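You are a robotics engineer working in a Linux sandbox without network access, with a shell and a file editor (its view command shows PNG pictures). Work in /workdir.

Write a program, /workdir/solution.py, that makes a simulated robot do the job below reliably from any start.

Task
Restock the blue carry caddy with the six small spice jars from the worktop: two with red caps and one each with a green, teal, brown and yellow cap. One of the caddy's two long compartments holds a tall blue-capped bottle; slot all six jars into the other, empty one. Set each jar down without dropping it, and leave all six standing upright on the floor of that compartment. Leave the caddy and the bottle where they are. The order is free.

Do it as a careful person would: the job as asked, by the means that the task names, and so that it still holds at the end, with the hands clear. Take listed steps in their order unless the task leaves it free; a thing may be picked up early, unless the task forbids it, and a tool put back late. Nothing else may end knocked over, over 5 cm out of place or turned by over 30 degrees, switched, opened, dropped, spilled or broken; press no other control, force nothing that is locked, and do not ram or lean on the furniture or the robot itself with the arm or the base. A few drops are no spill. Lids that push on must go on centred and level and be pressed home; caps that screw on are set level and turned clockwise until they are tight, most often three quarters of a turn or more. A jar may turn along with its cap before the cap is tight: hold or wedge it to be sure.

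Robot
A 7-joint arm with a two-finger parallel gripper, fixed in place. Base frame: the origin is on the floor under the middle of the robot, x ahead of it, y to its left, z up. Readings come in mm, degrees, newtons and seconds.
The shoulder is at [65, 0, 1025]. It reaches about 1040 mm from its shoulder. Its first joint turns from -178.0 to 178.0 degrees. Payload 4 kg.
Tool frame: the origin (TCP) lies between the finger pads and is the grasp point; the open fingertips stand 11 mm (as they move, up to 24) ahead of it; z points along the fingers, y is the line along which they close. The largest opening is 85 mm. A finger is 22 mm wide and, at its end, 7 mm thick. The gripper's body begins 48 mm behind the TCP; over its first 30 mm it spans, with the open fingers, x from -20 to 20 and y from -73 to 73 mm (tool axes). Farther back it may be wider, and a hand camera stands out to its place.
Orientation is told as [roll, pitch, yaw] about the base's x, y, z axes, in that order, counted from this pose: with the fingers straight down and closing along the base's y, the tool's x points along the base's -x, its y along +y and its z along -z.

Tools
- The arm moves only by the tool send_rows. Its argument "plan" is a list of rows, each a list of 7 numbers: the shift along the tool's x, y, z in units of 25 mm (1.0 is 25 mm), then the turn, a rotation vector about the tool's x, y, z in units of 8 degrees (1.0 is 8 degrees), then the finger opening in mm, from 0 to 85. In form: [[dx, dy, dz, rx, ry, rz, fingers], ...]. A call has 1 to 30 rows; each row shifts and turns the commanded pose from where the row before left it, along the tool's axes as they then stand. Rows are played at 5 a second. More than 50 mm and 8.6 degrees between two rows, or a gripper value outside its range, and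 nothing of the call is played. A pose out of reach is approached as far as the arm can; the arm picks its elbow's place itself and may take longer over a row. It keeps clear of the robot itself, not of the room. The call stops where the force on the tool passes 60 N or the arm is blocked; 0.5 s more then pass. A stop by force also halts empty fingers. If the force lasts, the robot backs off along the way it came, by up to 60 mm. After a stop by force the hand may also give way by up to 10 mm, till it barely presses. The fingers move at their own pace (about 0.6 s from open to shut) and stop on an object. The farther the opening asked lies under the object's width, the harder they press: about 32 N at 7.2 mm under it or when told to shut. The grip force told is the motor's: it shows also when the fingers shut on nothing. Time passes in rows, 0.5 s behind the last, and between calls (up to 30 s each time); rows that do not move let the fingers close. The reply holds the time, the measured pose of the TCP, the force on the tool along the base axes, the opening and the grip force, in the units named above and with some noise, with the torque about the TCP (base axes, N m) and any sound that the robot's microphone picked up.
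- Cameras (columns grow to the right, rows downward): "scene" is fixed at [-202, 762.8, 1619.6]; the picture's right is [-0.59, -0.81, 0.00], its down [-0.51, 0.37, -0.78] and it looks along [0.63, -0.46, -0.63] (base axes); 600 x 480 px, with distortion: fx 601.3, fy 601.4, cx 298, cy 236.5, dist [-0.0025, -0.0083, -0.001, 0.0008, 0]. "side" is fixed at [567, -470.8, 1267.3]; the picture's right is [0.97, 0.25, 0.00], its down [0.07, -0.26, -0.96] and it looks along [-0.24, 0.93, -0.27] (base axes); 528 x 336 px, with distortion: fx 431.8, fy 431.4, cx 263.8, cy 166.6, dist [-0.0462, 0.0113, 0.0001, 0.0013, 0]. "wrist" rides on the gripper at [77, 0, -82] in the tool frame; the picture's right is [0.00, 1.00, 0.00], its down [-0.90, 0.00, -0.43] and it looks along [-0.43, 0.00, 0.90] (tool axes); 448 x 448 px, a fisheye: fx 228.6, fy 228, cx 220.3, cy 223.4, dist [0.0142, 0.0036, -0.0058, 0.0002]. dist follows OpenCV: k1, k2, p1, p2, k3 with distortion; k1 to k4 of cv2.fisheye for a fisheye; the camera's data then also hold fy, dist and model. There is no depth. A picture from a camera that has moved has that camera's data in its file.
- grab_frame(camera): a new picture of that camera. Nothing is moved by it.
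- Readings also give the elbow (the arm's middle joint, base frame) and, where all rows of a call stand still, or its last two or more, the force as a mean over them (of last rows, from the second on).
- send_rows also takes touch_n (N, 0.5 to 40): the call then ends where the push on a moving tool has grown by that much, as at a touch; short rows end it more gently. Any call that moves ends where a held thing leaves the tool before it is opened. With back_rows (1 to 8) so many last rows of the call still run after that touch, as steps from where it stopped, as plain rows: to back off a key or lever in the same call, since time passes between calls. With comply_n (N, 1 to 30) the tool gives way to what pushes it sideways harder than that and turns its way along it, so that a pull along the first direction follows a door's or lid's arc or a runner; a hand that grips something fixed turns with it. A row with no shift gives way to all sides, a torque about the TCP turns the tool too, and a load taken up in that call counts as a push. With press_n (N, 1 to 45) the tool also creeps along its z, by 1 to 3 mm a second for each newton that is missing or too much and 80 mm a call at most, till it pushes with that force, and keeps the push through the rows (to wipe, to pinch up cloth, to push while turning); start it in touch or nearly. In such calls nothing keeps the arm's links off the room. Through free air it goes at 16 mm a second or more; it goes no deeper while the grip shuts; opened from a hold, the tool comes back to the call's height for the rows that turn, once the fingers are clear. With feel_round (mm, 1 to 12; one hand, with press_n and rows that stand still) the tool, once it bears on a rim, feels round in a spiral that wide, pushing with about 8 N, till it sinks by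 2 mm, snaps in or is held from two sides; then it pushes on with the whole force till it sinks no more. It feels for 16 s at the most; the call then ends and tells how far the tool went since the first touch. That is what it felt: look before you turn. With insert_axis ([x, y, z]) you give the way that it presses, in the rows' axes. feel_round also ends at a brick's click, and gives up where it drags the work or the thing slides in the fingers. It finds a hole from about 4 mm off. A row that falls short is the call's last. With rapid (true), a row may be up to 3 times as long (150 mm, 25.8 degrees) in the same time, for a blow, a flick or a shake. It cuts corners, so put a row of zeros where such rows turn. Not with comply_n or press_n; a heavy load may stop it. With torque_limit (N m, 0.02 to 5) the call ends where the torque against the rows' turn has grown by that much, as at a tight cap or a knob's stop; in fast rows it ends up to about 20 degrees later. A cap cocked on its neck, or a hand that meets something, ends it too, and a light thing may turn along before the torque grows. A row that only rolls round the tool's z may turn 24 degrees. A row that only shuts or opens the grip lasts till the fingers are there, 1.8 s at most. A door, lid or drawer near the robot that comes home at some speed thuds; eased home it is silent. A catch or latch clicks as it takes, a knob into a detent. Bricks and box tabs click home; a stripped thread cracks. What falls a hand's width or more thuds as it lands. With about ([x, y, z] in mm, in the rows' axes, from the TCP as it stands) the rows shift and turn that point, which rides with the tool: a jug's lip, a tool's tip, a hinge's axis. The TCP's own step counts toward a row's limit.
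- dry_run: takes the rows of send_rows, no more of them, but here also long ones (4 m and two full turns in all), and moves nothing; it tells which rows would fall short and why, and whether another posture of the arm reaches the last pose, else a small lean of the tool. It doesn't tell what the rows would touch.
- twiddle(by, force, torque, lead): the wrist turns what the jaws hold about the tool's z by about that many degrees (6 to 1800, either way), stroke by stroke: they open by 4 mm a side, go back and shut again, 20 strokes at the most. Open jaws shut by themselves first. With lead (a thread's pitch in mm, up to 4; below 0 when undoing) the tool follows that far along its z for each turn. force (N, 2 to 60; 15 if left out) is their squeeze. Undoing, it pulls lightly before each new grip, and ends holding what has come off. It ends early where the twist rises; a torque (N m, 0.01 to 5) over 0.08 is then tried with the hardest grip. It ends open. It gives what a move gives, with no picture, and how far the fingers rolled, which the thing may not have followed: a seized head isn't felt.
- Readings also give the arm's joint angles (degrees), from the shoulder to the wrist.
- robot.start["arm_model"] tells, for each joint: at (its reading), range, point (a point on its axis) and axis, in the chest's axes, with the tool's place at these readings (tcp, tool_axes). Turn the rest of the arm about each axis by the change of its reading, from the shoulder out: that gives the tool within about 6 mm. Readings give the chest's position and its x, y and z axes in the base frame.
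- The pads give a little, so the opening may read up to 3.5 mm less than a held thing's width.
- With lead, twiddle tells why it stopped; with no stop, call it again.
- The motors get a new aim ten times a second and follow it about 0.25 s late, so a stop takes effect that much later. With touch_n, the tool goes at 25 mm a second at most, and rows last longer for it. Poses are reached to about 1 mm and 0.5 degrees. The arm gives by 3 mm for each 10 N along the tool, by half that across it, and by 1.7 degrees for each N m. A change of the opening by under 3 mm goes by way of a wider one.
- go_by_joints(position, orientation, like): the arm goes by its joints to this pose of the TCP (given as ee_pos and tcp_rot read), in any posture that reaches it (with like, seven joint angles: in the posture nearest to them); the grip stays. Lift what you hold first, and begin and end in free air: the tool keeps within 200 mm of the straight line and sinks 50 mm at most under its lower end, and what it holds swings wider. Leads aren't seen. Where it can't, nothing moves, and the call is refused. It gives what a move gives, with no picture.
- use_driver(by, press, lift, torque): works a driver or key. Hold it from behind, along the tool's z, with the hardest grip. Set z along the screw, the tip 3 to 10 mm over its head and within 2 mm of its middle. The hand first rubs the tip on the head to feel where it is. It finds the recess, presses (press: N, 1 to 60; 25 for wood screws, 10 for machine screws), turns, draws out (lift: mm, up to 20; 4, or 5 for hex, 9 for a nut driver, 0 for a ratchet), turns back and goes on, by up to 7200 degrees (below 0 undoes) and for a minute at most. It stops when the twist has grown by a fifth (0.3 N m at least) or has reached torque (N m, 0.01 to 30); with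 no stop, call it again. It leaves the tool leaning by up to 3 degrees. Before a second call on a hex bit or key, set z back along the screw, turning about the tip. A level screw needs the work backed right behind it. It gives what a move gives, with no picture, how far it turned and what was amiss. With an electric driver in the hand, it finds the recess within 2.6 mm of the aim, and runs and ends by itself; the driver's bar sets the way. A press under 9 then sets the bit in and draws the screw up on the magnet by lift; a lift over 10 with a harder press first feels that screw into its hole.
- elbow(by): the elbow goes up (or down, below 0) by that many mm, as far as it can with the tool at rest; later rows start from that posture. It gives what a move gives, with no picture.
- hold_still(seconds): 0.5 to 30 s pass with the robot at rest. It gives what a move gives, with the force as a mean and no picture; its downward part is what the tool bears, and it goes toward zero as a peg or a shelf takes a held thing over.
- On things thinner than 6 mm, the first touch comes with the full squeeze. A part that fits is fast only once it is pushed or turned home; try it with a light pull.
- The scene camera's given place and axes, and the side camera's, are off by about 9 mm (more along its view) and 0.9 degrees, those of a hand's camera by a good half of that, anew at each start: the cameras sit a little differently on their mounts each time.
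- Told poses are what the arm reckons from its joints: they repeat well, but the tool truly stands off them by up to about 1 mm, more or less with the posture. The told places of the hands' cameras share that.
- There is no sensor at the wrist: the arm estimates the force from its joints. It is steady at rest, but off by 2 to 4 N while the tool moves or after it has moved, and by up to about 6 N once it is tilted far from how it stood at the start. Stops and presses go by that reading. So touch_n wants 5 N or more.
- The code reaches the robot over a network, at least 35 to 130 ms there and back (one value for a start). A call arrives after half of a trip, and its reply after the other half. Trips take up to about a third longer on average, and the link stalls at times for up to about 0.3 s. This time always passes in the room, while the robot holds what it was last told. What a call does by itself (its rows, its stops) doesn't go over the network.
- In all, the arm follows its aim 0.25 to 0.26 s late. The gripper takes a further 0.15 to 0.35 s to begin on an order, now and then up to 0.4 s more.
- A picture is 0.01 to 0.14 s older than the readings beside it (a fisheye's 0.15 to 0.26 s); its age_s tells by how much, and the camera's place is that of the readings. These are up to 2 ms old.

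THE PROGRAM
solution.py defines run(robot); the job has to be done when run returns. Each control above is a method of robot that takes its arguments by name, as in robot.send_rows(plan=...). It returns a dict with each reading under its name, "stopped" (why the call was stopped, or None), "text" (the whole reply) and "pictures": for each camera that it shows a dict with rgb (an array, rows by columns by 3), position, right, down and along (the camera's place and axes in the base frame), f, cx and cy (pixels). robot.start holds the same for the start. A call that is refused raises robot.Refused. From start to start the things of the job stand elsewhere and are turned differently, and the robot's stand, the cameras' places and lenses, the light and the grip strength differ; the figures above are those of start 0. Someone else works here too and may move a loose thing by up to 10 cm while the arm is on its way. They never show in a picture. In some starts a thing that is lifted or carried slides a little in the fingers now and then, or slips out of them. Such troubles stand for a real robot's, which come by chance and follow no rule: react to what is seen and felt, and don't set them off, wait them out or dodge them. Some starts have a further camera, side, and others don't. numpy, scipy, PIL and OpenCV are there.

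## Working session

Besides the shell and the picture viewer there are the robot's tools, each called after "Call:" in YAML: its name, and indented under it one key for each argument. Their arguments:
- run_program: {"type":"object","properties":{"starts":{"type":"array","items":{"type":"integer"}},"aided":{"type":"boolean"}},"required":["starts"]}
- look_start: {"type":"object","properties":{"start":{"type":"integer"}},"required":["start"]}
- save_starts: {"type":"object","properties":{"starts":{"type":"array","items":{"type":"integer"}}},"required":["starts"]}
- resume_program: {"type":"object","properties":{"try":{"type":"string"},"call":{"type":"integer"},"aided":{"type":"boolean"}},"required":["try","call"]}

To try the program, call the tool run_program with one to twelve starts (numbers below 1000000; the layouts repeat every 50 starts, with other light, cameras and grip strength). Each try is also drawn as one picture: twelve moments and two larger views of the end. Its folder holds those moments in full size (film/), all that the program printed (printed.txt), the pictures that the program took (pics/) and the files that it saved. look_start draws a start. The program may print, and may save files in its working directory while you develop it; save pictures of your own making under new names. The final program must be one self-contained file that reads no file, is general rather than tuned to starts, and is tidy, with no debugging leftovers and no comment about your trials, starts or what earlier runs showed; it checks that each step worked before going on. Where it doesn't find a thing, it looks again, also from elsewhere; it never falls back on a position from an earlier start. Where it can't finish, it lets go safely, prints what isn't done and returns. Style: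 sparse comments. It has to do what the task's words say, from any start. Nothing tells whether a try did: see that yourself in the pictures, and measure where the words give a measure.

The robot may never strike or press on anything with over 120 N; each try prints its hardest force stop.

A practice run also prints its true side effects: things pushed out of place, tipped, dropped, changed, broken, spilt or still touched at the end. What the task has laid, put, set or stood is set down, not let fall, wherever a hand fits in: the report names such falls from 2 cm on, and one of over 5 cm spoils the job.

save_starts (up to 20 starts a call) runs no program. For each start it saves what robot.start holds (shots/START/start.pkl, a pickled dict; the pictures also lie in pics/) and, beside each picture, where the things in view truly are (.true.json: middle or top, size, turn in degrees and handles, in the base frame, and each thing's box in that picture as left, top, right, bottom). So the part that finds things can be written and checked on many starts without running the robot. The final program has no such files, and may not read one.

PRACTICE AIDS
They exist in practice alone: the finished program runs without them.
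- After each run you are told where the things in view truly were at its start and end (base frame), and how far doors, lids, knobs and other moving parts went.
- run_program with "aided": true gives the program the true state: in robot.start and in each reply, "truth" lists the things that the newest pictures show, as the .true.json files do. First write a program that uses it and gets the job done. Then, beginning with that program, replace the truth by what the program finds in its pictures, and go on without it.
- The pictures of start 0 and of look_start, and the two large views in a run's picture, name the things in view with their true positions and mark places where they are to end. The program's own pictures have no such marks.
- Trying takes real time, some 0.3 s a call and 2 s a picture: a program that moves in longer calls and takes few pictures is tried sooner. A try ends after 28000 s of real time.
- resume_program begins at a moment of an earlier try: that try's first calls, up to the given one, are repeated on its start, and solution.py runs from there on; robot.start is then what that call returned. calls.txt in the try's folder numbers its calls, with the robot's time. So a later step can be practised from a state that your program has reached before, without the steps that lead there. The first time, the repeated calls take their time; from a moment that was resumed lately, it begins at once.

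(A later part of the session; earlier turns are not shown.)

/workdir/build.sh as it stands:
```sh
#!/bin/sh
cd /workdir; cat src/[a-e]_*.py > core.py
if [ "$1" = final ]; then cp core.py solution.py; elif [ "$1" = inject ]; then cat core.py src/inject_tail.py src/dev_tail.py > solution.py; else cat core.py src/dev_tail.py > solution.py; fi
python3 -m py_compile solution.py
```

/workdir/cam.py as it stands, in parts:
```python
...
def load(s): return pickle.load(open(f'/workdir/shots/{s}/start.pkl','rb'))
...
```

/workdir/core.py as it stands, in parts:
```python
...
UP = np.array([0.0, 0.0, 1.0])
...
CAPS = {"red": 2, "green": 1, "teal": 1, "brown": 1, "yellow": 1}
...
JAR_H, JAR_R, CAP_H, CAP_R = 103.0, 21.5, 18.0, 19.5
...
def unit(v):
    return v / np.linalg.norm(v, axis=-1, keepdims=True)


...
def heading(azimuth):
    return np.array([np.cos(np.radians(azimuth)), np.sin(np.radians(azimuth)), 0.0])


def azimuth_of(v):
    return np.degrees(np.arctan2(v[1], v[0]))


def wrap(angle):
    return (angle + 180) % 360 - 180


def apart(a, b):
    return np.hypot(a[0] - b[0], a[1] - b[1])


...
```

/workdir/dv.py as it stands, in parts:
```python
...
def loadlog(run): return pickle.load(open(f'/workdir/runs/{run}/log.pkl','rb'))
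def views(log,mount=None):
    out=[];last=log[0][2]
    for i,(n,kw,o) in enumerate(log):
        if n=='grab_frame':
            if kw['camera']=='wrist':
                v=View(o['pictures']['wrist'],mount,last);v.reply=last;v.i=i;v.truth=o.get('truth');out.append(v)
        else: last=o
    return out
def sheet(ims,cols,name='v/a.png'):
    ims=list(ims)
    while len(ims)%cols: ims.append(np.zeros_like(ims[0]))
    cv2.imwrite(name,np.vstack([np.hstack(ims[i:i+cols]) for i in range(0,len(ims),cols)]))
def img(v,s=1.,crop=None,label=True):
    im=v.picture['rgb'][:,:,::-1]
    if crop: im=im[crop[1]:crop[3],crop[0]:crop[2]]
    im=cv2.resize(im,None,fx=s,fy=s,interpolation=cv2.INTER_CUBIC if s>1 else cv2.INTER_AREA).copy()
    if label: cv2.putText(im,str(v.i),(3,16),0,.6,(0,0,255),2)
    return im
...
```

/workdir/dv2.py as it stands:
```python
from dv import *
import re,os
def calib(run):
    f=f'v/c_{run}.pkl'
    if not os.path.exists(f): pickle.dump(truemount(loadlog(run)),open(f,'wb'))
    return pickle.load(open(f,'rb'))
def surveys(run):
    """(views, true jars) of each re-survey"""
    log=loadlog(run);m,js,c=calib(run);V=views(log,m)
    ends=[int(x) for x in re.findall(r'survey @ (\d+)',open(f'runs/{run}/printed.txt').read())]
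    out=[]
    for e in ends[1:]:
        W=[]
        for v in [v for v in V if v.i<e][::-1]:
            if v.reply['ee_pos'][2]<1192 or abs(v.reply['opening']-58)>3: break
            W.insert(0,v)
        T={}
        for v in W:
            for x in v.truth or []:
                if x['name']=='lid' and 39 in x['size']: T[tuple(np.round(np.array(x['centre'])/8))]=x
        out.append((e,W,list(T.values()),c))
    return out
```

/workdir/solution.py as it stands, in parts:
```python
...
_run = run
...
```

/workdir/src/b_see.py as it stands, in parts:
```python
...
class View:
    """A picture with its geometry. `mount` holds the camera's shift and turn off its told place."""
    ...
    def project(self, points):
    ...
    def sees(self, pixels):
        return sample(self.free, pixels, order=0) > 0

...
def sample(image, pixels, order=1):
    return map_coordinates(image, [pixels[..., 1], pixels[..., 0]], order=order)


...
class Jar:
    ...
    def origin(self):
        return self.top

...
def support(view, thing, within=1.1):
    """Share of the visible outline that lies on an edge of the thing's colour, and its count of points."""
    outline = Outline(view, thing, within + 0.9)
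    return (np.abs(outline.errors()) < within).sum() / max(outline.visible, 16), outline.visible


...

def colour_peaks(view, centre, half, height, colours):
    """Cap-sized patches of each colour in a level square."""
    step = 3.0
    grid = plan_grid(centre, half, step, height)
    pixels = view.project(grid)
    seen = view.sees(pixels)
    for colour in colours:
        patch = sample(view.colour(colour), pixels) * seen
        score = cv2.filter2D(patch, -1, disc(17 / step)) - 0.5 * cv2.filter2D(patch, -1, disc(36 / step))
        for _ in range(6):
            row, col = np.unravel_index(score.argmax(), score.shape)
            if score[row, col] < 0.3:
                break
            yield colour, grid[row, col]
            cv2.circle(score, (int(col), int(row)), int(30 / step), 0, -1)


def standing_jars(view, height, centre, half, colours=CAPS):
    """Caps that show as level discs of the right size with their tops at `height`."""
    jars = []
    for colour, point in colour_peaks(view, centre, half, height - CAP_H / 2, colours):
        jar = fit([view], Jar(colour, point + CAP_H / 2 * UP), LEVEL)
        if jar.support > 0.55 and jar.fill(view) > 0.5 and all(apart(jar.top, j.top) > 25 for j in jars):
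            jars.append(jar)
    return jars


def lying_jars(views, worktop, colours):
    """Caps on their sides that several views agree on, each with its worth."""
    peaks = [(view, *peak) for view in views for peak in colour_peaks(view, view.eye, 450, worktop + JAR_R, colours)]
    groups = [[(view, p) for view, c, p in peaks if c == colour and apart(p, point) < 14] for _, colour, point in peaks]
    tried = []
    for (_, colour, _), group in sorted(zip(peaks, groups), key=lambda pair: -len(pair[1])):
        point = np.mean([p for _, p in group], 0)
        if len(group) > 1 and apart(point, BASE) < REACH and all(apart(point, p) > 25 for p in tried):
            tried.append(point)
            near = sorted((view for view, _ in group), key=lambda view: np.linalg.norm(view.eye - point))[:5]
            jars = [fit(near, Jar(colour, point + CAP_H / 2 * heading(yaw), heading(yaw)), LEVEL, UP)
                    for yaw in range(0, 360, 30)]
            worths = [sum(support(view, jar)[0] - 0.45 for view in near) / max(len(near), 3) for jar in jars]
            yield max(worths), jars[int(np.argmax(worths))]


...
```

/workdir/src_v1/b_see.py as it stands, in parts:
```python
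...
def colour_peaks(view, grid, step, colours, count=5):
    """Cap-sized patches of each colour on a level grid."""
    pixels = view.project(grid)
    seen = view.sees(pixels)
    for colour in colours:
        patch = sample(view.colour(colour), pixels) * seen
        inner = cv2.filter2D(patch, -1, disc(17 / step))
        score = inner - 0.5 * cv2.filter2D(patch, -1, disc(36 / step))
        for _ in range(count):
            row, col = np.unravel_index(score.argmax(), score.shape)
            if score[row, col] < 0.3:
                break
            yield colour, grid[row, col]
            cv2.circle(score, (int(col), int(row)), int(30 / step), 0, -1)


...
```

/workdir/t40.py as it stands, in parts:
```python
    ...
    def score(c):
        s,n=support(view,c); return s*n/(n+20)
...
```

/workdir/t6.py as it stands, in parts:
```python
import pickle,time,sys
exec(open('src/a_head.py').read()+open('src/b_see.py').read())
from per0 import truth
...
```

View /workdir/v/a.png

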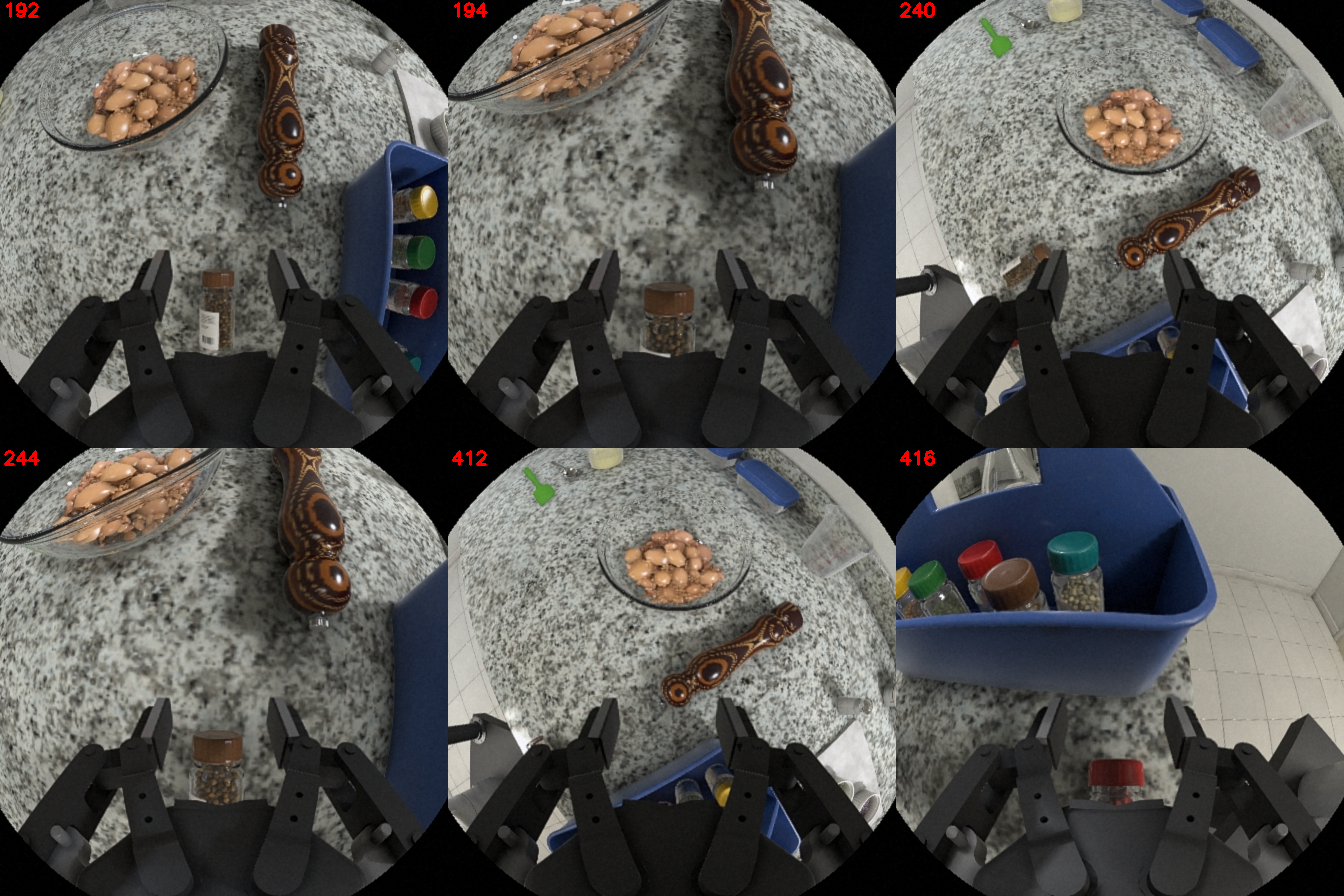

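```bash
cd /workdir; cat > t43.py <<'E'
from dv2 import *
import glob
from multiprocessing import Pool
def one(run):
    log=loadlog(run);m,js,c=calib(run);V=views(log,m)
    ends=[int(x) for x in re.findall(r'survey @ (\d+)',open(f'runs/{run}/printed.txt').read())]
    out=[];seen=[]
    for e in ends[1:]:
        W=[]
        for v in [v for v in V if v.i<e][::-1]:
            if v.reply['ee_pos'][2]<1185 or abs(v.reply['opening']-58)>3 or len(W)>22: break
            W.insert(0,v)
        T={'lid':{},'spice jar':{}}
        for v in W:
            for x in v.truth or []:
                if x['name'] in T and 'centre' in x and 925<x['centre'][2]<940: T[x['name']][tuple(np.round(np.array(x['centre'])/8))]=np.array(x['centre'])
        jars=[]
        for l in T['lid'].values():
            for b in T['spice jar'].values():
                if 40<apart(l,b)<49 and all(apart(l,p)>4 for p in seen):
                    ax=unit((l-b)*[1,1,0]);jars.append((l+7.5*ax,ax));seen.append(l)
        if jars: out.append((run,e,[(v.picture,v.mount,v.reply) for v in W],jars,c))
    return out
if __name__=='__main__':
    runs=[f.split('/')[1] for f in sorted(glob.glob('runs/*/printed.txt')) if 'survey @' in open(f).read() and 'truth' in loadlog(f.split('/')[1])[0][2]]
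    R=sum(Pool(2).map(one,runs),[]);pickle.dump(R,open('cache/lying.pkl','wb'))
    for r in R: print(r[0],r[1],len(r[2]),[(t.round().tolist(),round(azimuth_of(a))) for t,a in r[3]])
E
time python3 t43.py
```

```text
010_start32 87 10 [([71.0, 497.0, 932.0], 174)]
010_start32 137 10 [([358.0, 582.0, 932.0], 138)]
010_start34 120 10 [([73.0, 380.0, 930.0], -171)]
010_start35 96 10 [([281.0, 451.0, 932.0], 104)]
010_start38 105 10 [([672.0, 437.0, 932.0], 14)]
010_start39 67 10 [([556.0, 254.0, 932.0], -101)]
022_start106 135 16 [([383.0, 247.0, 932.0], -43)]
022_start132 84 16 [([501.0, 342.0, 932.0], -59)]
022_start132 177 14 [([408.0, 345.0, 932.0], -32)]
023_start102 101 16 [([543.0, 391.0, 932.0], 31)]
023_start102 187 16 [([540.0, 383.0, 932.0], 20)]
023_start106 135 16 [([384.0, 252.0, 932.0], -42)]
023_start106 191 20 [([363.0, 228.0, 932.0], -41), ([393.0, 417.0, 932.0], 50)]
023_start106 241 20 [([383.0, 416.0, 932.0], 48)]
023_start106 291 20 [([378.0, 408.0, 932.0], 42)]
023_start106 341 20 [([378.0, 396.0, 932.0], 45)]
023_start127 151 18 [([76.0, 414.0, 932.0], -172)]
023_start134 84 18 [([459.0, 367.0, 932.0], 135)]
023_start134 202 16 [([203.0, 382.0, 932.0], -5)]
023_start139 63 15 [([472.0, 701.0, 932.0], 86)]
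023_start157 101 18 [([490.0, 339.0, 932.0], 127)]
023_start169 106 18 [([639.0, 368.0, 932.0], -13)]
023_start181 128 14 [([577.0, 461.0, 932.0], 86)]
real	1m59.152s
user	3m22.353s
sys	0m7.924s
```

```bash
cd /workdir; cat > t44.py <<'E'
from dv import *
R=pickle.load(open('cache/lying.pkl','rb'))
def patch(v,cap,ax,z,img,half=(110,50),step=1.5):
    a=np.arange(-half[0],half[0],step);b=np.arange(-half[1],half[1],step)
    A,B=np.meshgrid(a,b);P=cap*[1,1,0]+z*UP+A[...,None]*ax+B[...,None]*np.cross(UP,ax)
    px=v.project(P);return np.stack([sample(img[...,k].astype(np.float32),px) for k in range(3)],-1),v.sees(px)
ims=[]
for run,e,W,jars,c in R:
    V=[View(*w) for w in W]
    for top,ax in jars:
        cap=top-9*ax
        P=[patch(v,cap,ax,932,v.picture['rgb']) for v in V]
        S=np.array([np.where(s[...,None],p,np.nan) for p,s in P])
        med=np.nanmedian(S,0)
        P=[patch(v,cap,ax,c.origin[2],v.picture['rgb']) for v in V]
        S=np.array([np.where(s[...,None],p,np.nan) for p,s in P])
        med2=np.nanmedian(S,0)
        ims.append(cv2.resize(np.nan_to_num(np.vstack([med,med2]))[...,::-1].astype(np.uint8),None,fx=1.5,fy=1.5))
sheet(ims,6)
E
python3 t44.py 2>/dev/null
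```

```text
(no output)
```

View /workdir/v/a.png

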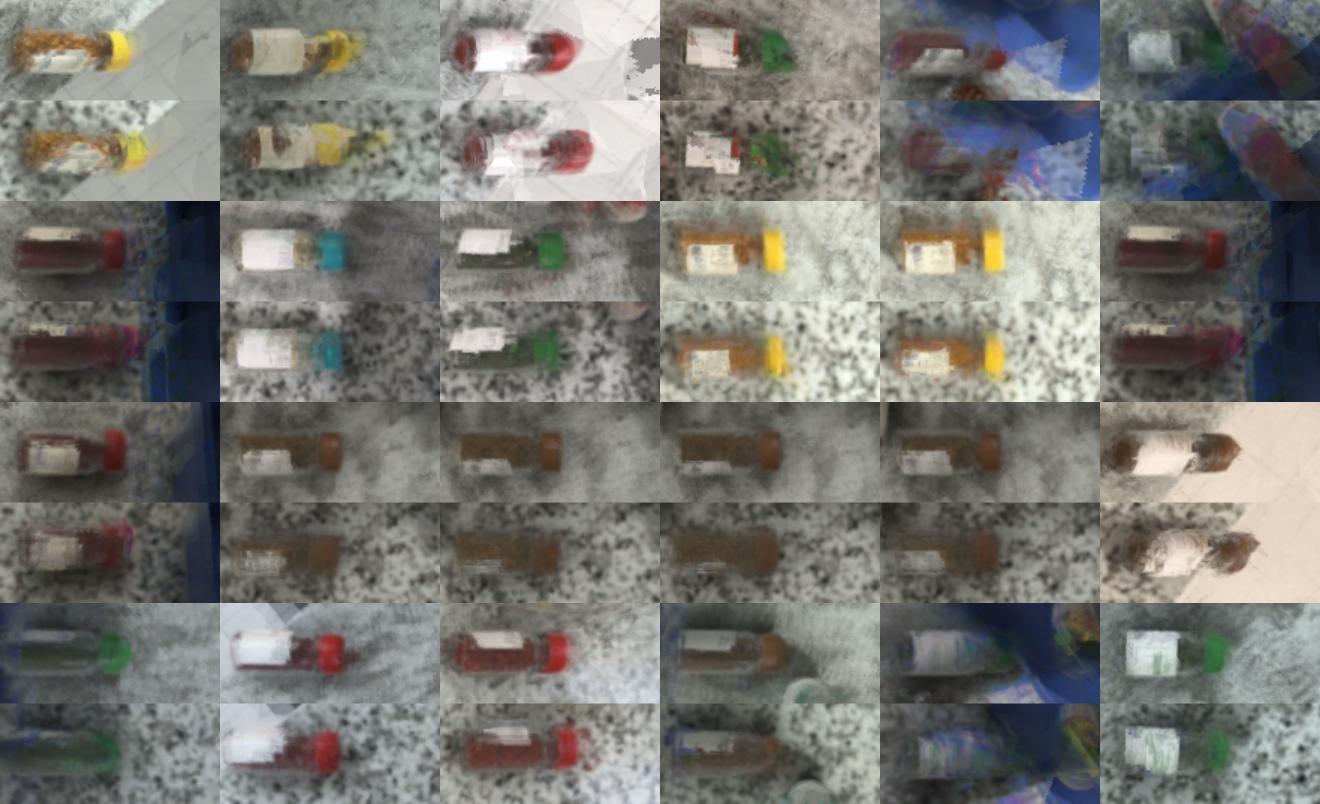

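```bash
cd /workdir; cat > t45.py <<'E'
from dv import *
import warnings; warnings.simplefilter('ignore')
R=pickle.load(open('cache/lying.pkl','rb'))
def body(views,jar,mode):
    points=jar.top-np.arange(34,96,4)[:,None,None]*jar.axis+np.array([-31,-13,13,31])[:,None]*np.cross(UP,jar.axis)
    S=[]
    for v in views:
        px=v.project(points);c=sample(v.chroma,px)
        S.append(np.where(v.sees(px)[...,None],np.stack([sample(v.light,px),2*c.real,2*c.imag],-1),np.nan))
    M=np.nanmedian(S,0)
    l,r=M[:,1]-M[:,0],M[:,2]-M[:,3]
    if mode==0: d=(np.linalg.norm(l,axis=1)+np.linalg.norm(r,axis=1))/2
    if mode==1: d=np.minimum(np.linalg.norm(l,axis=1),np.linalg.norm(r,axis=1))
    if mode==2: d=np.minimum(np.linalg.norm(np.nanmean(l,0)),np.linalg.norm(np.nanmean(r,0)))
    if mode==3: d=np.linalg.norm(l,axis=1)+np.linalg.norm(r,axis=1)-np.linalg.norm(M[:,0]-M[:,3],axis=1); d=d/2
    return np.nan_to_num(np.nanmean(d)/np.nanmean(M[...,0]))
for run,e,W,jars,c in R:
    V=[View(*w) for w in W]
    for top,ax in jars:
        near=sorted(V,key=lambda v:np.linalg.norm(v.eye-top))[:8]
        out=''
        for mode in range(4):
            a=[body(near,Jar('red',top-9*ax+9*heading(azimuth_of(ax)+y),heading(azimuth_of(ax)+y)),mode) for y in range(0,360,6)]
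            k=int(np.argmax(a))
            out+=f' | {a[0]:.2f} {a[30]:.2f} best {wrap(6*k):4d}'
        print(run,e,out)
E
python3 t45.py
```

```text
010_start32 87  | 0.71 0.05 best    0 | 0.48 0.02 best    0 | 0.39 0.01 best    0 | 0.59 0.01 best    0
010_start32 137  | 0.66 0.10 best    0 | 0.60 0.07 best    0 | 0.62 0.03 best    0 | 0.59 0.07 best    0
010_start34 120  | 0.39 0.06 best    0 | 0.29 0.03 best    0 | 0.11 0.01 best  -12 | 0.19 -0.00 best    0
010_start35 96  | 0.55 0.09 best    6 | 0.45 0.05 best    6 | 0.36 0.03 best    6 | 0.41 0.05 best    6
010_start38 105  | 0.99 0.46 best    0 | 0.68 0.38 best    0 | 0.80 0.23 best    0 | 0.58 -0.04 best    0
010_start39 67  | 0.42 0.59 best  -30 | 0.33 0.33 best  -30 | 0.29 0.22 best  -30 | 0.26 0.02 best    6
022_start106 135  | 0.51 0.16 best  -12 | 0.36 0.11 best    6 | 0.40 0.01 best    0 | 0.28 0.10 best    6
022_start132 84  | 0.57 0.18 best    0 | 0.50 0.12 best    0 | 0.52 0.09 best    0 | 0.48 0.08 best    0
022_start132 177  | 0.49 0.18 best  -24 | 0.32 0.11 best    6 | 0.35 0.05 best    6 | 0.39 0.03 best    0
023_start102 101  | 0.66 0.10 best    0 | 0.47 0.05 best    0 | 0.36 0.02 best    0 | 0.59 0.05 best    0
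023_start102 187  | 0.65 0.14 best    0 | 0.51 0.11 best    0 | 0.38 0.08 best    0 | 0.48 0.08 best    0
023_start106 135  | 0.43 0.17 best  -12 | 0.33 0.09 best    6 | 0.33 0.02 best    6 | 0.19 0.06 best    6
023_start106 191  | 0.51 0.19 best    0 | 0.36 0.09 best    0 | 0.40 0.04 best    0 | 0.20 0.01 best  -36
023_start106 191  | 0.48 0.22 best  -18 | 0.37 0.14 best    0 | 0.37 0.08 best   -6 | 0.39 0.09 best    0
023_start106 241  | 0.58 0.19 best    0 | 0.45 0.14 best    0 | 0.42 0.03 best    0 | 0.47 0.08 best    0
023_start106 291  | 0.60 0.21 best    0 | 0.49 0.11 best    0 | 0.48 0.09 best    0 | 0.52 0.07 best    0
023_start106 341  | 0.52 0.13 best  -18 | 0.40 0.08 best   -6 | 0.41 0.02 best    0 | 0.43 0.00 best    0
023_start127 151  | 0.38 0.02 best   -6 | 0.32 0.01 best    0 | 0.25 0.00 best   -6 | 0.15 0.01 best    6
023_start134 84  | 0.39 0.17 best   24 | 0.23 0.10 best   24 | 0.22 0.08 best   24 | 0.24 0.12 best    6
023_start134 202  | 0.41 0.13 best   12 | 0.27 0.07 best    6 | 0.21 0.01 best  -18 | 0.18 0.02 best    6
023_start139 63  | 0.75 0.16 best    0 | 0.62 0.10 best    0 | 0.55 0.08 best    0 | 0.63 -0.04 best    0
023_start157 101  | 0.53 0.21 best  -96 | 0.33 0.12 best -126 | 0.32 0.07 best -132 | 0.28 0.12 best -120
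023_start169 106  | 0.65 0.55 best    0 | 0.58 0.23 best    0 | 0.64 0.35 best    0 | 0.47 0.02 best    0
023_start181 128  | 0.69 0.17 best    0 | 0.56 0.11 best    0 | 0.54 0.07 best    0 | 0.61 0.07 best    0
```

```bash
cd /workdir; python3 - <<'E'
s=open('src/b_see.py').read()
s=s.replace('''def lying_jars(views, worktop, colours):
''','''def body_contrast(views, jar):
    """How much a fallen jar's body stands out from the ground on both its sides, in the median of the views."""
    points = (jar.top - np.arange(34, 96, 4)[:, None, None] * jar.axis
              + np.array([-31, -13, 13, 31])[:, None] * np.cross(UP, jar.axis))
    shades = []
    for view in sorted(views, key=lambda view: np.linalg.norm(view.eye - jar.top)):
        pixels = view.project(points)
        if len(shades) < 7 and view.sees(pixels).mean() > 0.9:
            chroma = 2 * sample(view.chroma, pixels)
            shades.append(np.stack([sample(view.light, pixels), chroma.real, chroma.imag], -1))
    if not shades:
        return 0.0
    shade = np.median(shades, 0)
    left, right, across = (np.linalg.norm(shade[:, a] - shade[:, b], axis=1).mean() for a, b in ((0, 1), (2, 3), (0, 3)))
    return min(0.4, (left + right - across) / (2 * shade[..., 0].mean()))


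def lying_jars(views, worktop, colours):
''')
s=s.replace('''            worths = [sum(support(view, jar)[0] - 0.45 for view in near) / max(len(near), 3) for jar in jars]
''','''            worths = [sum(support(view, jar)[0] - 0.55 for view in near) / max(len(near), 3)
                      + body_contrast(views, jar) for jar in jars]
''')
open('src/b_see.py','w').write(s)
E
./build.sh inject; cat > t46.py <<'E'
from dv import *
from multiprocessing import Pool
R=pickle.load(open('cache/lying.pkl','rb'))
def one(k):
    run,e,W,jars,c=R[k]
    V=[View(*w) for w in W]
    C=list(lying_jars(V,c.origin[2],set(CAPS)))
    s=f'{run} {e}'
    for top,ax in jars:
        m=[(w,j) for w,j in C if apart(j.top-9*j.axis,top-9*ax)<15]
        s+='  TRUE '+str([(j.colour,round(float(w),2),round(float(body_contrast(V,j)),2),round(apart(j.top,top)),round(wrap(azimuth_of(j.axis)-azimuth_of(ax)))) for w,j in m])
    f=sorted([(round(float(w),2),round(float(body_contrast(V,j)),2),j.colour,j.top[:2].round().astype(int).tolist()) for w,j in C if all(apart(j.top-9*j.axis,t-9*a)>=15 for t,a in jars)])[::-1][:3]
    return s+'  false '+str(f)
if __name__=='__main__':
    for s in Pool(2).map(one,range(len(R))): print(s)
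E
time python3 t46.py
```

```text
010_start32 87  TRUE [('yellow', 0.75, 0.4, 1, 1)]  false [(0.41, 0.4, 'brown', [738, 539]), (0.24, 0.4, 'brown', [614, 414]), (0.23, 0.37, 'brown', [663, 465])]
010_start32 137  TRUE [('yellow', 0.78, 0.4, 1, -2)]  false [(0.3, 0.39, 'red', [739, 294]), (0.23, 0.35, 'brown', [715, 500]), (0.14, 0.36, 'brown', [752, 528])]
010_start34 120  TRUE [('red', 0.52, 0.17, 2, 3)]  false [(0.24, 0.4, 'yellow', [682, 327]), (0.21, 0.31, 'brown', [729, 552]), (0.19, 0.4, 'yellow', [720, 232])]
010_start35 96  TRUE [('green', 0.76, 0.4, 2, 1)]  false [(0.36, 0.4, 'green', [126, 819]), (0.34, 0.4, 'red', [330, 297]), (0.34, 0.4, 'red', [329, 296])]
010_start38 105  TRUE [('red', 0.55, 0.4, 2, -2)]  false [(0.37, 0.4, 'brown', [715, 549]), (0.35, 0.4, 'brown', [702, 558]), (0.21, 0.28, 'brown', [767, 396])]
010_start39 67  TRUE [('green', 0.42, 0.33, 1, 2)]  false [(0.41, 0.4, 'green', [221, 843]), (0.33, 0.4, 'brown', [739, 525]), (0.3, 0.4, 'brown', [694, 511])]
022_start106 135  TRUE [('red', 0.52, 0.32, 2, -1)]  false [(0.3, 0.4, 'brown', [647, 602]), (0.3, 0.37, 'brown', [632, 568]), (0.26, 0.4, 'yellow', [654, 355])]
022_start132 84  TRUE [('teal', 0.81, 0.4, 2, 0)]  false [(0.3, 0.4, 'red', [811, 245]), (0.24, 0.34, 'brown', [708, 500]), (0.2, 0.4, 'yellow', [84, 509])]
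022_start132 177  TRUE [('green', 0.81, 0.4, 1, 0)]  false [(0.34, 0.33, 'brown', [699, 486]), (0.24, 0.4, 'teal', [702, 257]), (0.24, 0.37, 'brown', [711, 498])]
023_start102 101  TRUE [('yellow', 0.81, 0.4, 2, 0)]  false [(0.39, 0.4, 'brown', [387, 165]), (0.33, 0.4, 'green', [655, 539]), (0.26, 0.4, 'brown', [504, 370])]
023_start102 187  TRUE [('yellow', 0.78, 0.4, 2, 0)]  false [(0.34, 0.4, 'brown', [499, 365]), (0.31, 0.35, 'brown', [386, 165]), (0.3, 0.39, 'green', [656, 539])]
023_start106 135  TRUE [('red', 0.55, 0.28, 2, 0)]  false [(0.37, 0.4, 'brown', [632, 568]), (0.31, 0.4, 'brown', [646, 602]), (0.31, 0.4, 'brown', [600, 538])]
023_start106 191  TRUE [('red', 0.51, 0.24, 2, 2)]  TRUE [('brown', 0.62, 0.4, 2, 1)]  false [(0.27, 0.4, 'green', [84, 838]), (0.26, 0.4, 'yellow', [633, 358]), (0.25, 0.36, 'brown', [694, 585])]
023_start106 241  TRUE [('brown', 0.67, 0.4, 1, 1)]  false [(0.45, 0.23, 'red', [363, 226]), (0.34, 0.4, 'green', [98, 862]), (0.27, 0.4, 'brown', [647, 602])]
023_start106 291  TRUE [('brown', 0.53, 0.4, 2, 0)]  false [(0.5, 0.3, 'red', [363, 226]), (0.39, 0.4, 'brown', [646, 601]), (0.28, 0.4, 'green', [567, 284])]
023_start106 341  TRUE [('brown', 0.68, 0.4, 1, 0)]  false [(0.54, 0.31, 'red', [363, 226]), (0.4, 0.25, 'brown', [383, 671]), (0.31, 0.4, 'red', [602, 155])]
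023_start127 151  TRUE [('brown', 0.39, 0.16, 1, 1)]  false [(0.36, 0.4, 'brown', [626, 488]), (0.35, 0.4, 'brown', [626, 488]), (0.3, 0.4, 'teal', [669, 177])]
023_start134 84  TRUE [('green', 0.61, 0.25, 1, -1), ('green', 0.39, 0.11, 8, 47)]  false [(0.34, 0.37, 'green', [119, 811]), (0.25, 0.4, 'yellow', [721, 247]), (0.19, 0.07, 'brown', [373, 269])]
023_start134 202  TRUE [('red', 0.4, 0.1, 2, 0)]  false [(0.33, 0.4, 'green', [125, 821]), (0.3, 0.4, 'green', [125, 820]), (0.28, 0.4, 'green', [71, 850])]
023_start139 63  TRUE [('red', 0.74, 0.4, 1, -2)]  false [(0.36, 0.4, 'green', [223, 843]), (0.35, 0.4, 'green', [173, 889]), (0.32, 0.4, 'green', [231, 856])]
023_start157 101  TRUE [('brown', 0.54, 0.31, 0, 0)]  false [(0.5, 0.4, 'green', [190, 807]), (0.28, 0.13, 'brown', [491, 640]), (0.26, 0.38, 'green', [746, 326])]
023_start169 106  TRUE [('green', 0.6, 0.4, 3, -2)]  false [(0.31, 0.4, 'green', [153, 843]), (0.21, 0.4, 'green', [160, 852]), (0.18, 0.22, 'brown', [458, 673])]
023_start181 128  TRUE [('green', 0.8, 0.4, 0, 0)]  false [(0.3, 0.4, 'yellow', [665, 86]), (0.3, 0.4, 'red', [785, 238]), (0.3, 0.4, 'red', [782, 263])]
real	4m0.462s
user	7m33.165s
sys	0m0.951s
```

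```bash
cd /workdir; python3 - <<'E'
s=open('src/b_see.py').read()
s=s.replace('''            worths = [sum(support(view, jar)[0] - 0.55 for view in near) / max(len(near), 3)
                      + body_contrast(views, jar) for jar in jars]
            yield max(worths), jars[int(np.argmax(worths))]
''','''            worths = [sum(support(view, jar)[0] - 0.45 for view in near) / max(len(near), 3) for jar in jars]
            yield max(worths), jars[int(np.argmax([w + body_contrast(views, jar) for w, jar in zip(worths, jars)]))]
''')
open('src/b_see.py','w').write(s)
E
./build.sh inject; cat > t47.py <<'E'
from dv import *
R=pickle.load(open('cache/lying.pkl','rb'))
run,e,W,jars,c=[r for r in R if r[0]=='023_start127'][0]
V=[View(*w) for w in W]
for n in (len(V),len(V)-6):
  for w,j in sorted(lying_jars(V[:n],c.origin[2],{'brown'}),key=lambda p:-p[0])[:4]: print(n,round(w,2),j.top.round(),round(azimuth_of(j.axis)))
top,ax=jars[0];j=Jar('brown',top,ax)
ims=[]
for i,v in enumerate(V):
    v.i=i;p=v.project(top-30*ax).round().astype(int)
    if v.sees(v.project(top[None]))[0]:
        im=cv2.getRectSubPix(v.picture['rgb'][:,:,::-1].copy(),(100,100),(float(p[0]),float(p[1])));im=cv2.resize(im,None,fx=2.5,fy=2.5)
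        cv2.putText(im,f'{i} {support(v,j)[0]:.2f}',(3,16),0,.6,(0,0,255),2);ims.append(im)
sheet(ims,5)
E
python3 t47.py
```

```text
18 0.3 [ 75. 413. 932.] -171
18 0.18 [589. 633. 932.] -14
18 0.13 [499. 719. 932.] 88
18 0.1 [554. 690. 932.] 60
12 0.3 [ 75. 413. 932.] -171
12 0.1 [592. 634. 932.] -21
12 0.1 [509. 716. 932.] 71
12 0.07 [313. 331. 932.] 22
```

View /workdir/v/a.png

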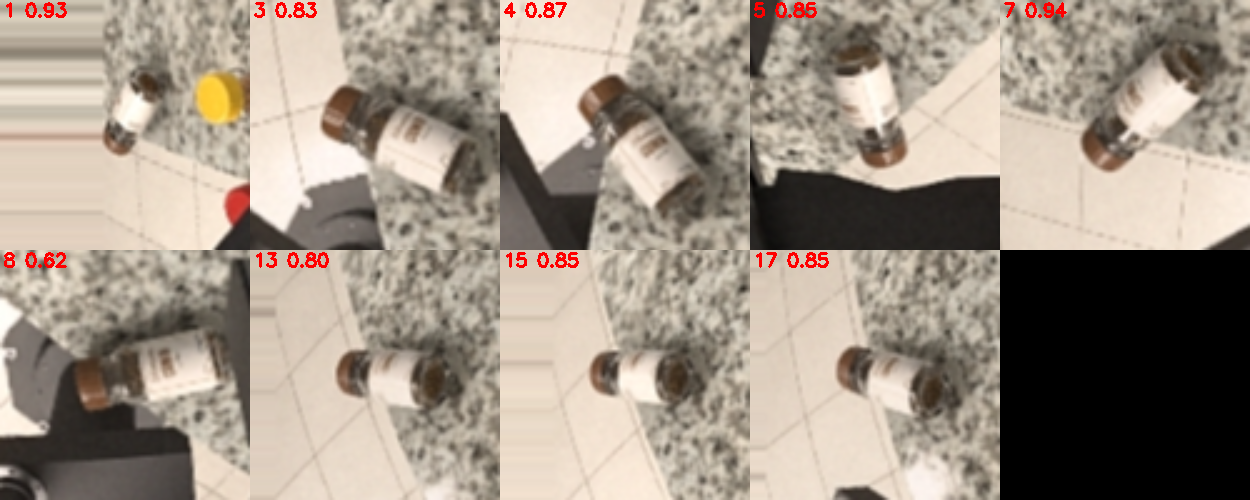

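```bash
cd /workdir; cat > t48.py <<'E'
import pickle,importlib.util,sys,numpy as np
run=sys.argv[1]
spec=importlib.util.spec_from_file_location('S',f'runs/{run}/solution.py');S=importlib.util.module_from_spec(spec);sys.modules['S']=S;spec.loader.exec_module(S)
log=pickle.load(open(f'runs/{run}/log.pkl','rb'))
class Rb:
    start=log[0][2];Refused=KeyError
    def __init__(s): s.log=[0]
    def __getattr__(s,name):
        def call(**kw):
            n,k,o=log[len(s.log)];assert n==name,(len(s.log),n,name);s.log.append(0)
            if len(s.log)>int(sys.argv[2]): sys.exit()
            return o
        return call
lj=S.lying_jars
def f(views,w,col):
    r=list(lj(views,w,col));print(len(views),w,views[0].mount.round(1),col,[(round(float(a),2),j.top.round().tolist()) for a,j in sorted(r,key=lambda p:-p[0])[:5]]);return r
S.lying_jars=f
S._run(Rb())
E
python3 t48.py 023_start127 160; python3 -c "
from dv2 import *
m,js,c=calib('023_start127');print(m,c.origin)"
```

```text
  survey @ 17 placed 0 [] 6
INJECT {0: 'caddy', 2: 'moved', 6: 'topple'}
there is no room for the hand in the caddy; looking again
  survey @ 42 placed 0 [] 6
the brown jar has slipped out; looking again
12 909.8662661041473 [ 6.8 -0.6 -4.1  0.4  0.1 -0.1] {'brown'} [(0.14, [608.0, 499.0, 931.0]), (0.12, [317.0, 326.0, 931.0]), (0.11, [586.0, 629.0, 931.0]), (0.1, [492.0, 720.0, 931.0]), (0.08, [508.0, 716.0, 931.0])]
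18 909.8662661041473 [ 6.8 -0.6 -4.1  0.4  0.1 -0.1] {'brown'} [(0.19, [584.0, 628.0, 931.0]), (0.14, [608.0, 499.0, 931.0]), (0.12, [317.0, 326.0, 931.0]), (0.1, [554.0, 690.0, 931.0]), (0.1, [509.0, 716.0, 931.0])]
  survey @ 151 placed 3 [] 2
[ 6.51920318  0.78003411 -5.19697791  0.57231076  0.16919447 -0.10939094] [614.61156357 161.8282784  910.71568971]
```

```bash
cd /workdir; cat >> t47.py <<'E'
print('----')
m=V[0].mount; m[:]=[6.8,-0.6,-4.1,0.4,0.1,-0.1]
V=[View(w[0],m,w[2]) for w in W]
for z in (909.87,910.7):
  print([(i,p[:2].round().tolist()) for i,v in enumerate(V) for _,p in colour_peaks(v,v.eye,450,z+JAR_R,{'brown'}) if apart(p,top)<80])
  print([(round(w,2),j.top.round()) for w,j in lying_jars(V,z,{'brown'}) if apart(j.top,top)<100])
E
python3 t47.py | sed -n '/----/,$p'
```

```text
----
[(7, [75.0, 415.0])]
[]
[(7, [75.0, 415.0])]
[]
```

```bash
cd /workdir; python3 - <<'E'
s=open('src/b_see.py').read()
s=s.replace('def colour_peaks(view, centre, half, height, colours):','def colour_peaks(view, centre, half, height, colours, least):')
s=s.replace('if score[row, col] < 0.3:','if score[row, col] < least:')
s=s.replace('colour_peaks(view, centre, half, height - CAP_H / 2, colours):','colour_peaks(view, centre, half, height - CAP_H / 2, colours, 0.3):')
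s=s.replace('''    peaks = [(view, *peak) for view in views for peak in colour_peaks(view, view.eye, 450, worktop + JAR_R, colours)]
''','''    peaks = [(view, *peak) for view in views
             for peak in colour_peaks(view, view.eye, 450, worktop + JAR_R, colours, 0.18)]
''')
open('src/b_see.py','w').write(s)
E
./build.sh inject; sed -i "s/{'brown'}) if apart(p,top)/{'brown'},0.18) if apart(p,top)/" t47.py;  python3 t47.py | sed -n '/----/,$p'; sed -i 's/round(float(body_contrast(V,j)),2),//g' t46.py; time python3 t46.py
```

```text
----
[(7, [75.0, 415.0])]
[]
[(7, [75.0, 415.0])]
[]
010_start32 87  TRUE [('yellow', 0.45, 1, 1)]  false [(0.19, 'brown', [714, 487]), (0.18, 'brown', [641, 639]), (0.09, 'brown', [109, 504])]
010_start32 137  TRUE [('yellow', 0.48, 1, -2)]  false [(0.19, 'brown', [660, 637]), (0.16, 'brown', [715, 500]), (0.14, 'brown', [434, 511])]
010_start34 120  TRUE [('red', 0.45, 2, 3)]  false [(0.16, 'brown', [729, 552]), (0.12, 'brown', [460, 696]), (0.1, 'brown', [668, 535])]
010_start35 96  TRUE [('green', 0.46, 2, 1), ('green', 0.32, 2, 4)]  false [(0.17, 'brown', [665, 538]), (0.16, 'brown', [752, 586]), (0.14, 'brown', [506, 718])]
010_start38 105  TRUE [('red', 0.2, 2, -2)]  false [(0.1, 'brown', [702, 558]), (0.06, 'green', [239, 432]), (0.06, 'brown', [574, 652])]
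010_start39 67  TRUE [('green', 0.15, 1, 1)]  false [(0.16, 'brown', [739, 525]), (0.11, 'green', [221, 843]), (0.04, 'red', [480, 261])]
022_start106 135  TRUE [('red', 0.29, 2, -1)]  false [(0.18, 'brown', [693, 600]), (0.18, 'brown', [384, 670]), (0.13, 'brown', [466, 755])]
022_start132 84  TRUE [('teal', 0.51, 2, 0)]  false [(0.25, 'brown', [148, 499]), (0.16, 'brown', [147, 499]), (0.14, 'brown', [714, 484])]
022_start132 177  TRUE [('green', 0.51, 1, 0)]  false [(0.19, 'brown', [699, 486]), (0.11, 'brown', [656, 631]), (0.09, 'brown', [656, 481])]
023_start102 101  TRUE [('yellow', 0.52, 2, 0), ('yellow', 0.32, 1, 3)]  false [(0.16, 'brown', [948, -68]), (0.1, 'brown', [852, 92]), (0.08, 'brown', [387, 165])]
023_start102 187  TRUE [('yellow', 0.48, 2, 0), ('yellow', 0.32, 1, 2)]  false [(0.15, 'brown', [949, -69]), (0.14, 'brown', [845, 199]), (0.08, 'brown', [862, 76])]
023_start106 135  TRUE [('red', 0.27, 1, 5)]  false [(0.21, 'brown', [717, 617]), (0.18, 'brown', [475, 751]), (0.18, 'brown', [384, 669])]
023_start106 191  TRUE [('red', 0.37, 2, 2)]  TRUE [('brown', 0.4, 2, 1)]  false [(0.17, 'brown', [694, 585]), (0.16, 'brown', [555, 671]), (0.14, 'brown', [477, 749])]
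023_start106 241  TRUE [('brown', 0.41, 1, 1)]  false [(0.31, 'red', [363, 226]), (0.15, 'brown', [386, 670]), (0.12, 'brown', [647, 602])]
023_start106 291  TRUE [('brown', 0.38, 2, 0)]  false [(0.31, 'red', [363, 226]), (0.23, 'brown', [717, 618]), (0.17, 'brown', [646, 601])]
023_start106 341  TRUE [('brown', 0.41, 1, 0)]  false [(0.34, 'red', [363, 226]), (0.21, 'brown', [383, 671]), (0.15, 'brown', [716, 618])]
023_start127 151  TRUE [('brown', 0.3, 1, 1)]  false [(0.18, 'brown', [589, 633]), (0.13, 'brown', [499, 719]), (0.1, 'brown', [554, 690])]
023_start134 84  TRUE [('green', 0.46, 1, -1), ('green', 0.37, 8, 47)]  false [(0.19, 'brown', [373, 269]), (0.16, 'brown', [592, 634]), (0.16, 'brown', [565, 400])]
023_start134 202  TRUE [('red', 0.4, 2, 0)]  false [(0.17, 'brown', [731, 567]), (0.14, 'brown', [592, 633]), (0.07, 'brown', [578, 638])]
023_start139 63  TRUE [('red', 0.44, 1, -2)]  false [(0.15, 'red', [451, 627]), (0.14, 'red', [472, 670]), (0.1, 'red', [463, 271])]
023_start157 101  TRUE [('brown', 0.33, 0, 0)]  false [(0.22, 'brown', [491, 640]), (0.15, 'green', [187, 805]), (0.11, 'brown', [660, 487])]
023_start169 106  TRUE [('green', 0.23, 2, -1)]  false [(0.06, 'brown', [284, 525]), (0.05, 'brown', [458, 673]), (0.04, 'brown', [646, 483])]
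023_start181 128  TRUE [('green', 0.5, 0, 0), ('green', 0.43, 1, -3)]  false [(0.07, 'yellow', [665, 86]), (0.07, 'brown', [738, 523]), (0.07, 'brown', [525, 673])]
real	4m16.255s
user	8m2.683s
sys	0m0.860s
```

```bash
cd /workdir; python3 - <<'E'
s=open('src/b_see.py').read()
s=s.replace('def colour_peaks(view, centre, half, height, colours, least):','def colour_peaks(view, centre, half, height, colours, count=6):')
s=s.replace('if score[row, col] < least:','if score[row, col] < 0.3:')
s=s.replace('        for _ in range(6):\n            row, col','        for _ in range(count):\n            row, col')
s=s.replace('colours, 0.3):','colours):')
s=s.replace('worktop + JAR_R, colours, 0.18)]','worktop + JAR_R, colours, 14)]')
open('src/b_see.py','w').write(s)
E
./build.sh inject; sed -i "s/{'brown'},0.18) if apart(p,top)/{'brown'},14) if apart(p,top)/" t47.py; time python3 t47.py | sed -n '/----/,$p'
```

```text
----
[(4, [78.0, 412.0]), (7, [75.0, 415.0]), (8, [80.0, 413.0]), (13, [69.0, 412.0]), (17, [69.0, 412.0])]
[(np.float64(0.44), array([ 74., 414., 931.])), (np.float64(0.01), array([165., 422., 931.]))]
[(4, [78.0, 412.0]), (7, [75.0, 415.0]), (8, [80.0, 413.0]), (13, [69.0, 412.0]), (17, [69.0, 412.0])]
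[(np.float64(0.43), array([ 75., 414., 932.])), (np.float64(0.05), array([166., 426., 932.]))]
real	1m6.460s
user	1m6.375s
sys	0m0.176s
```

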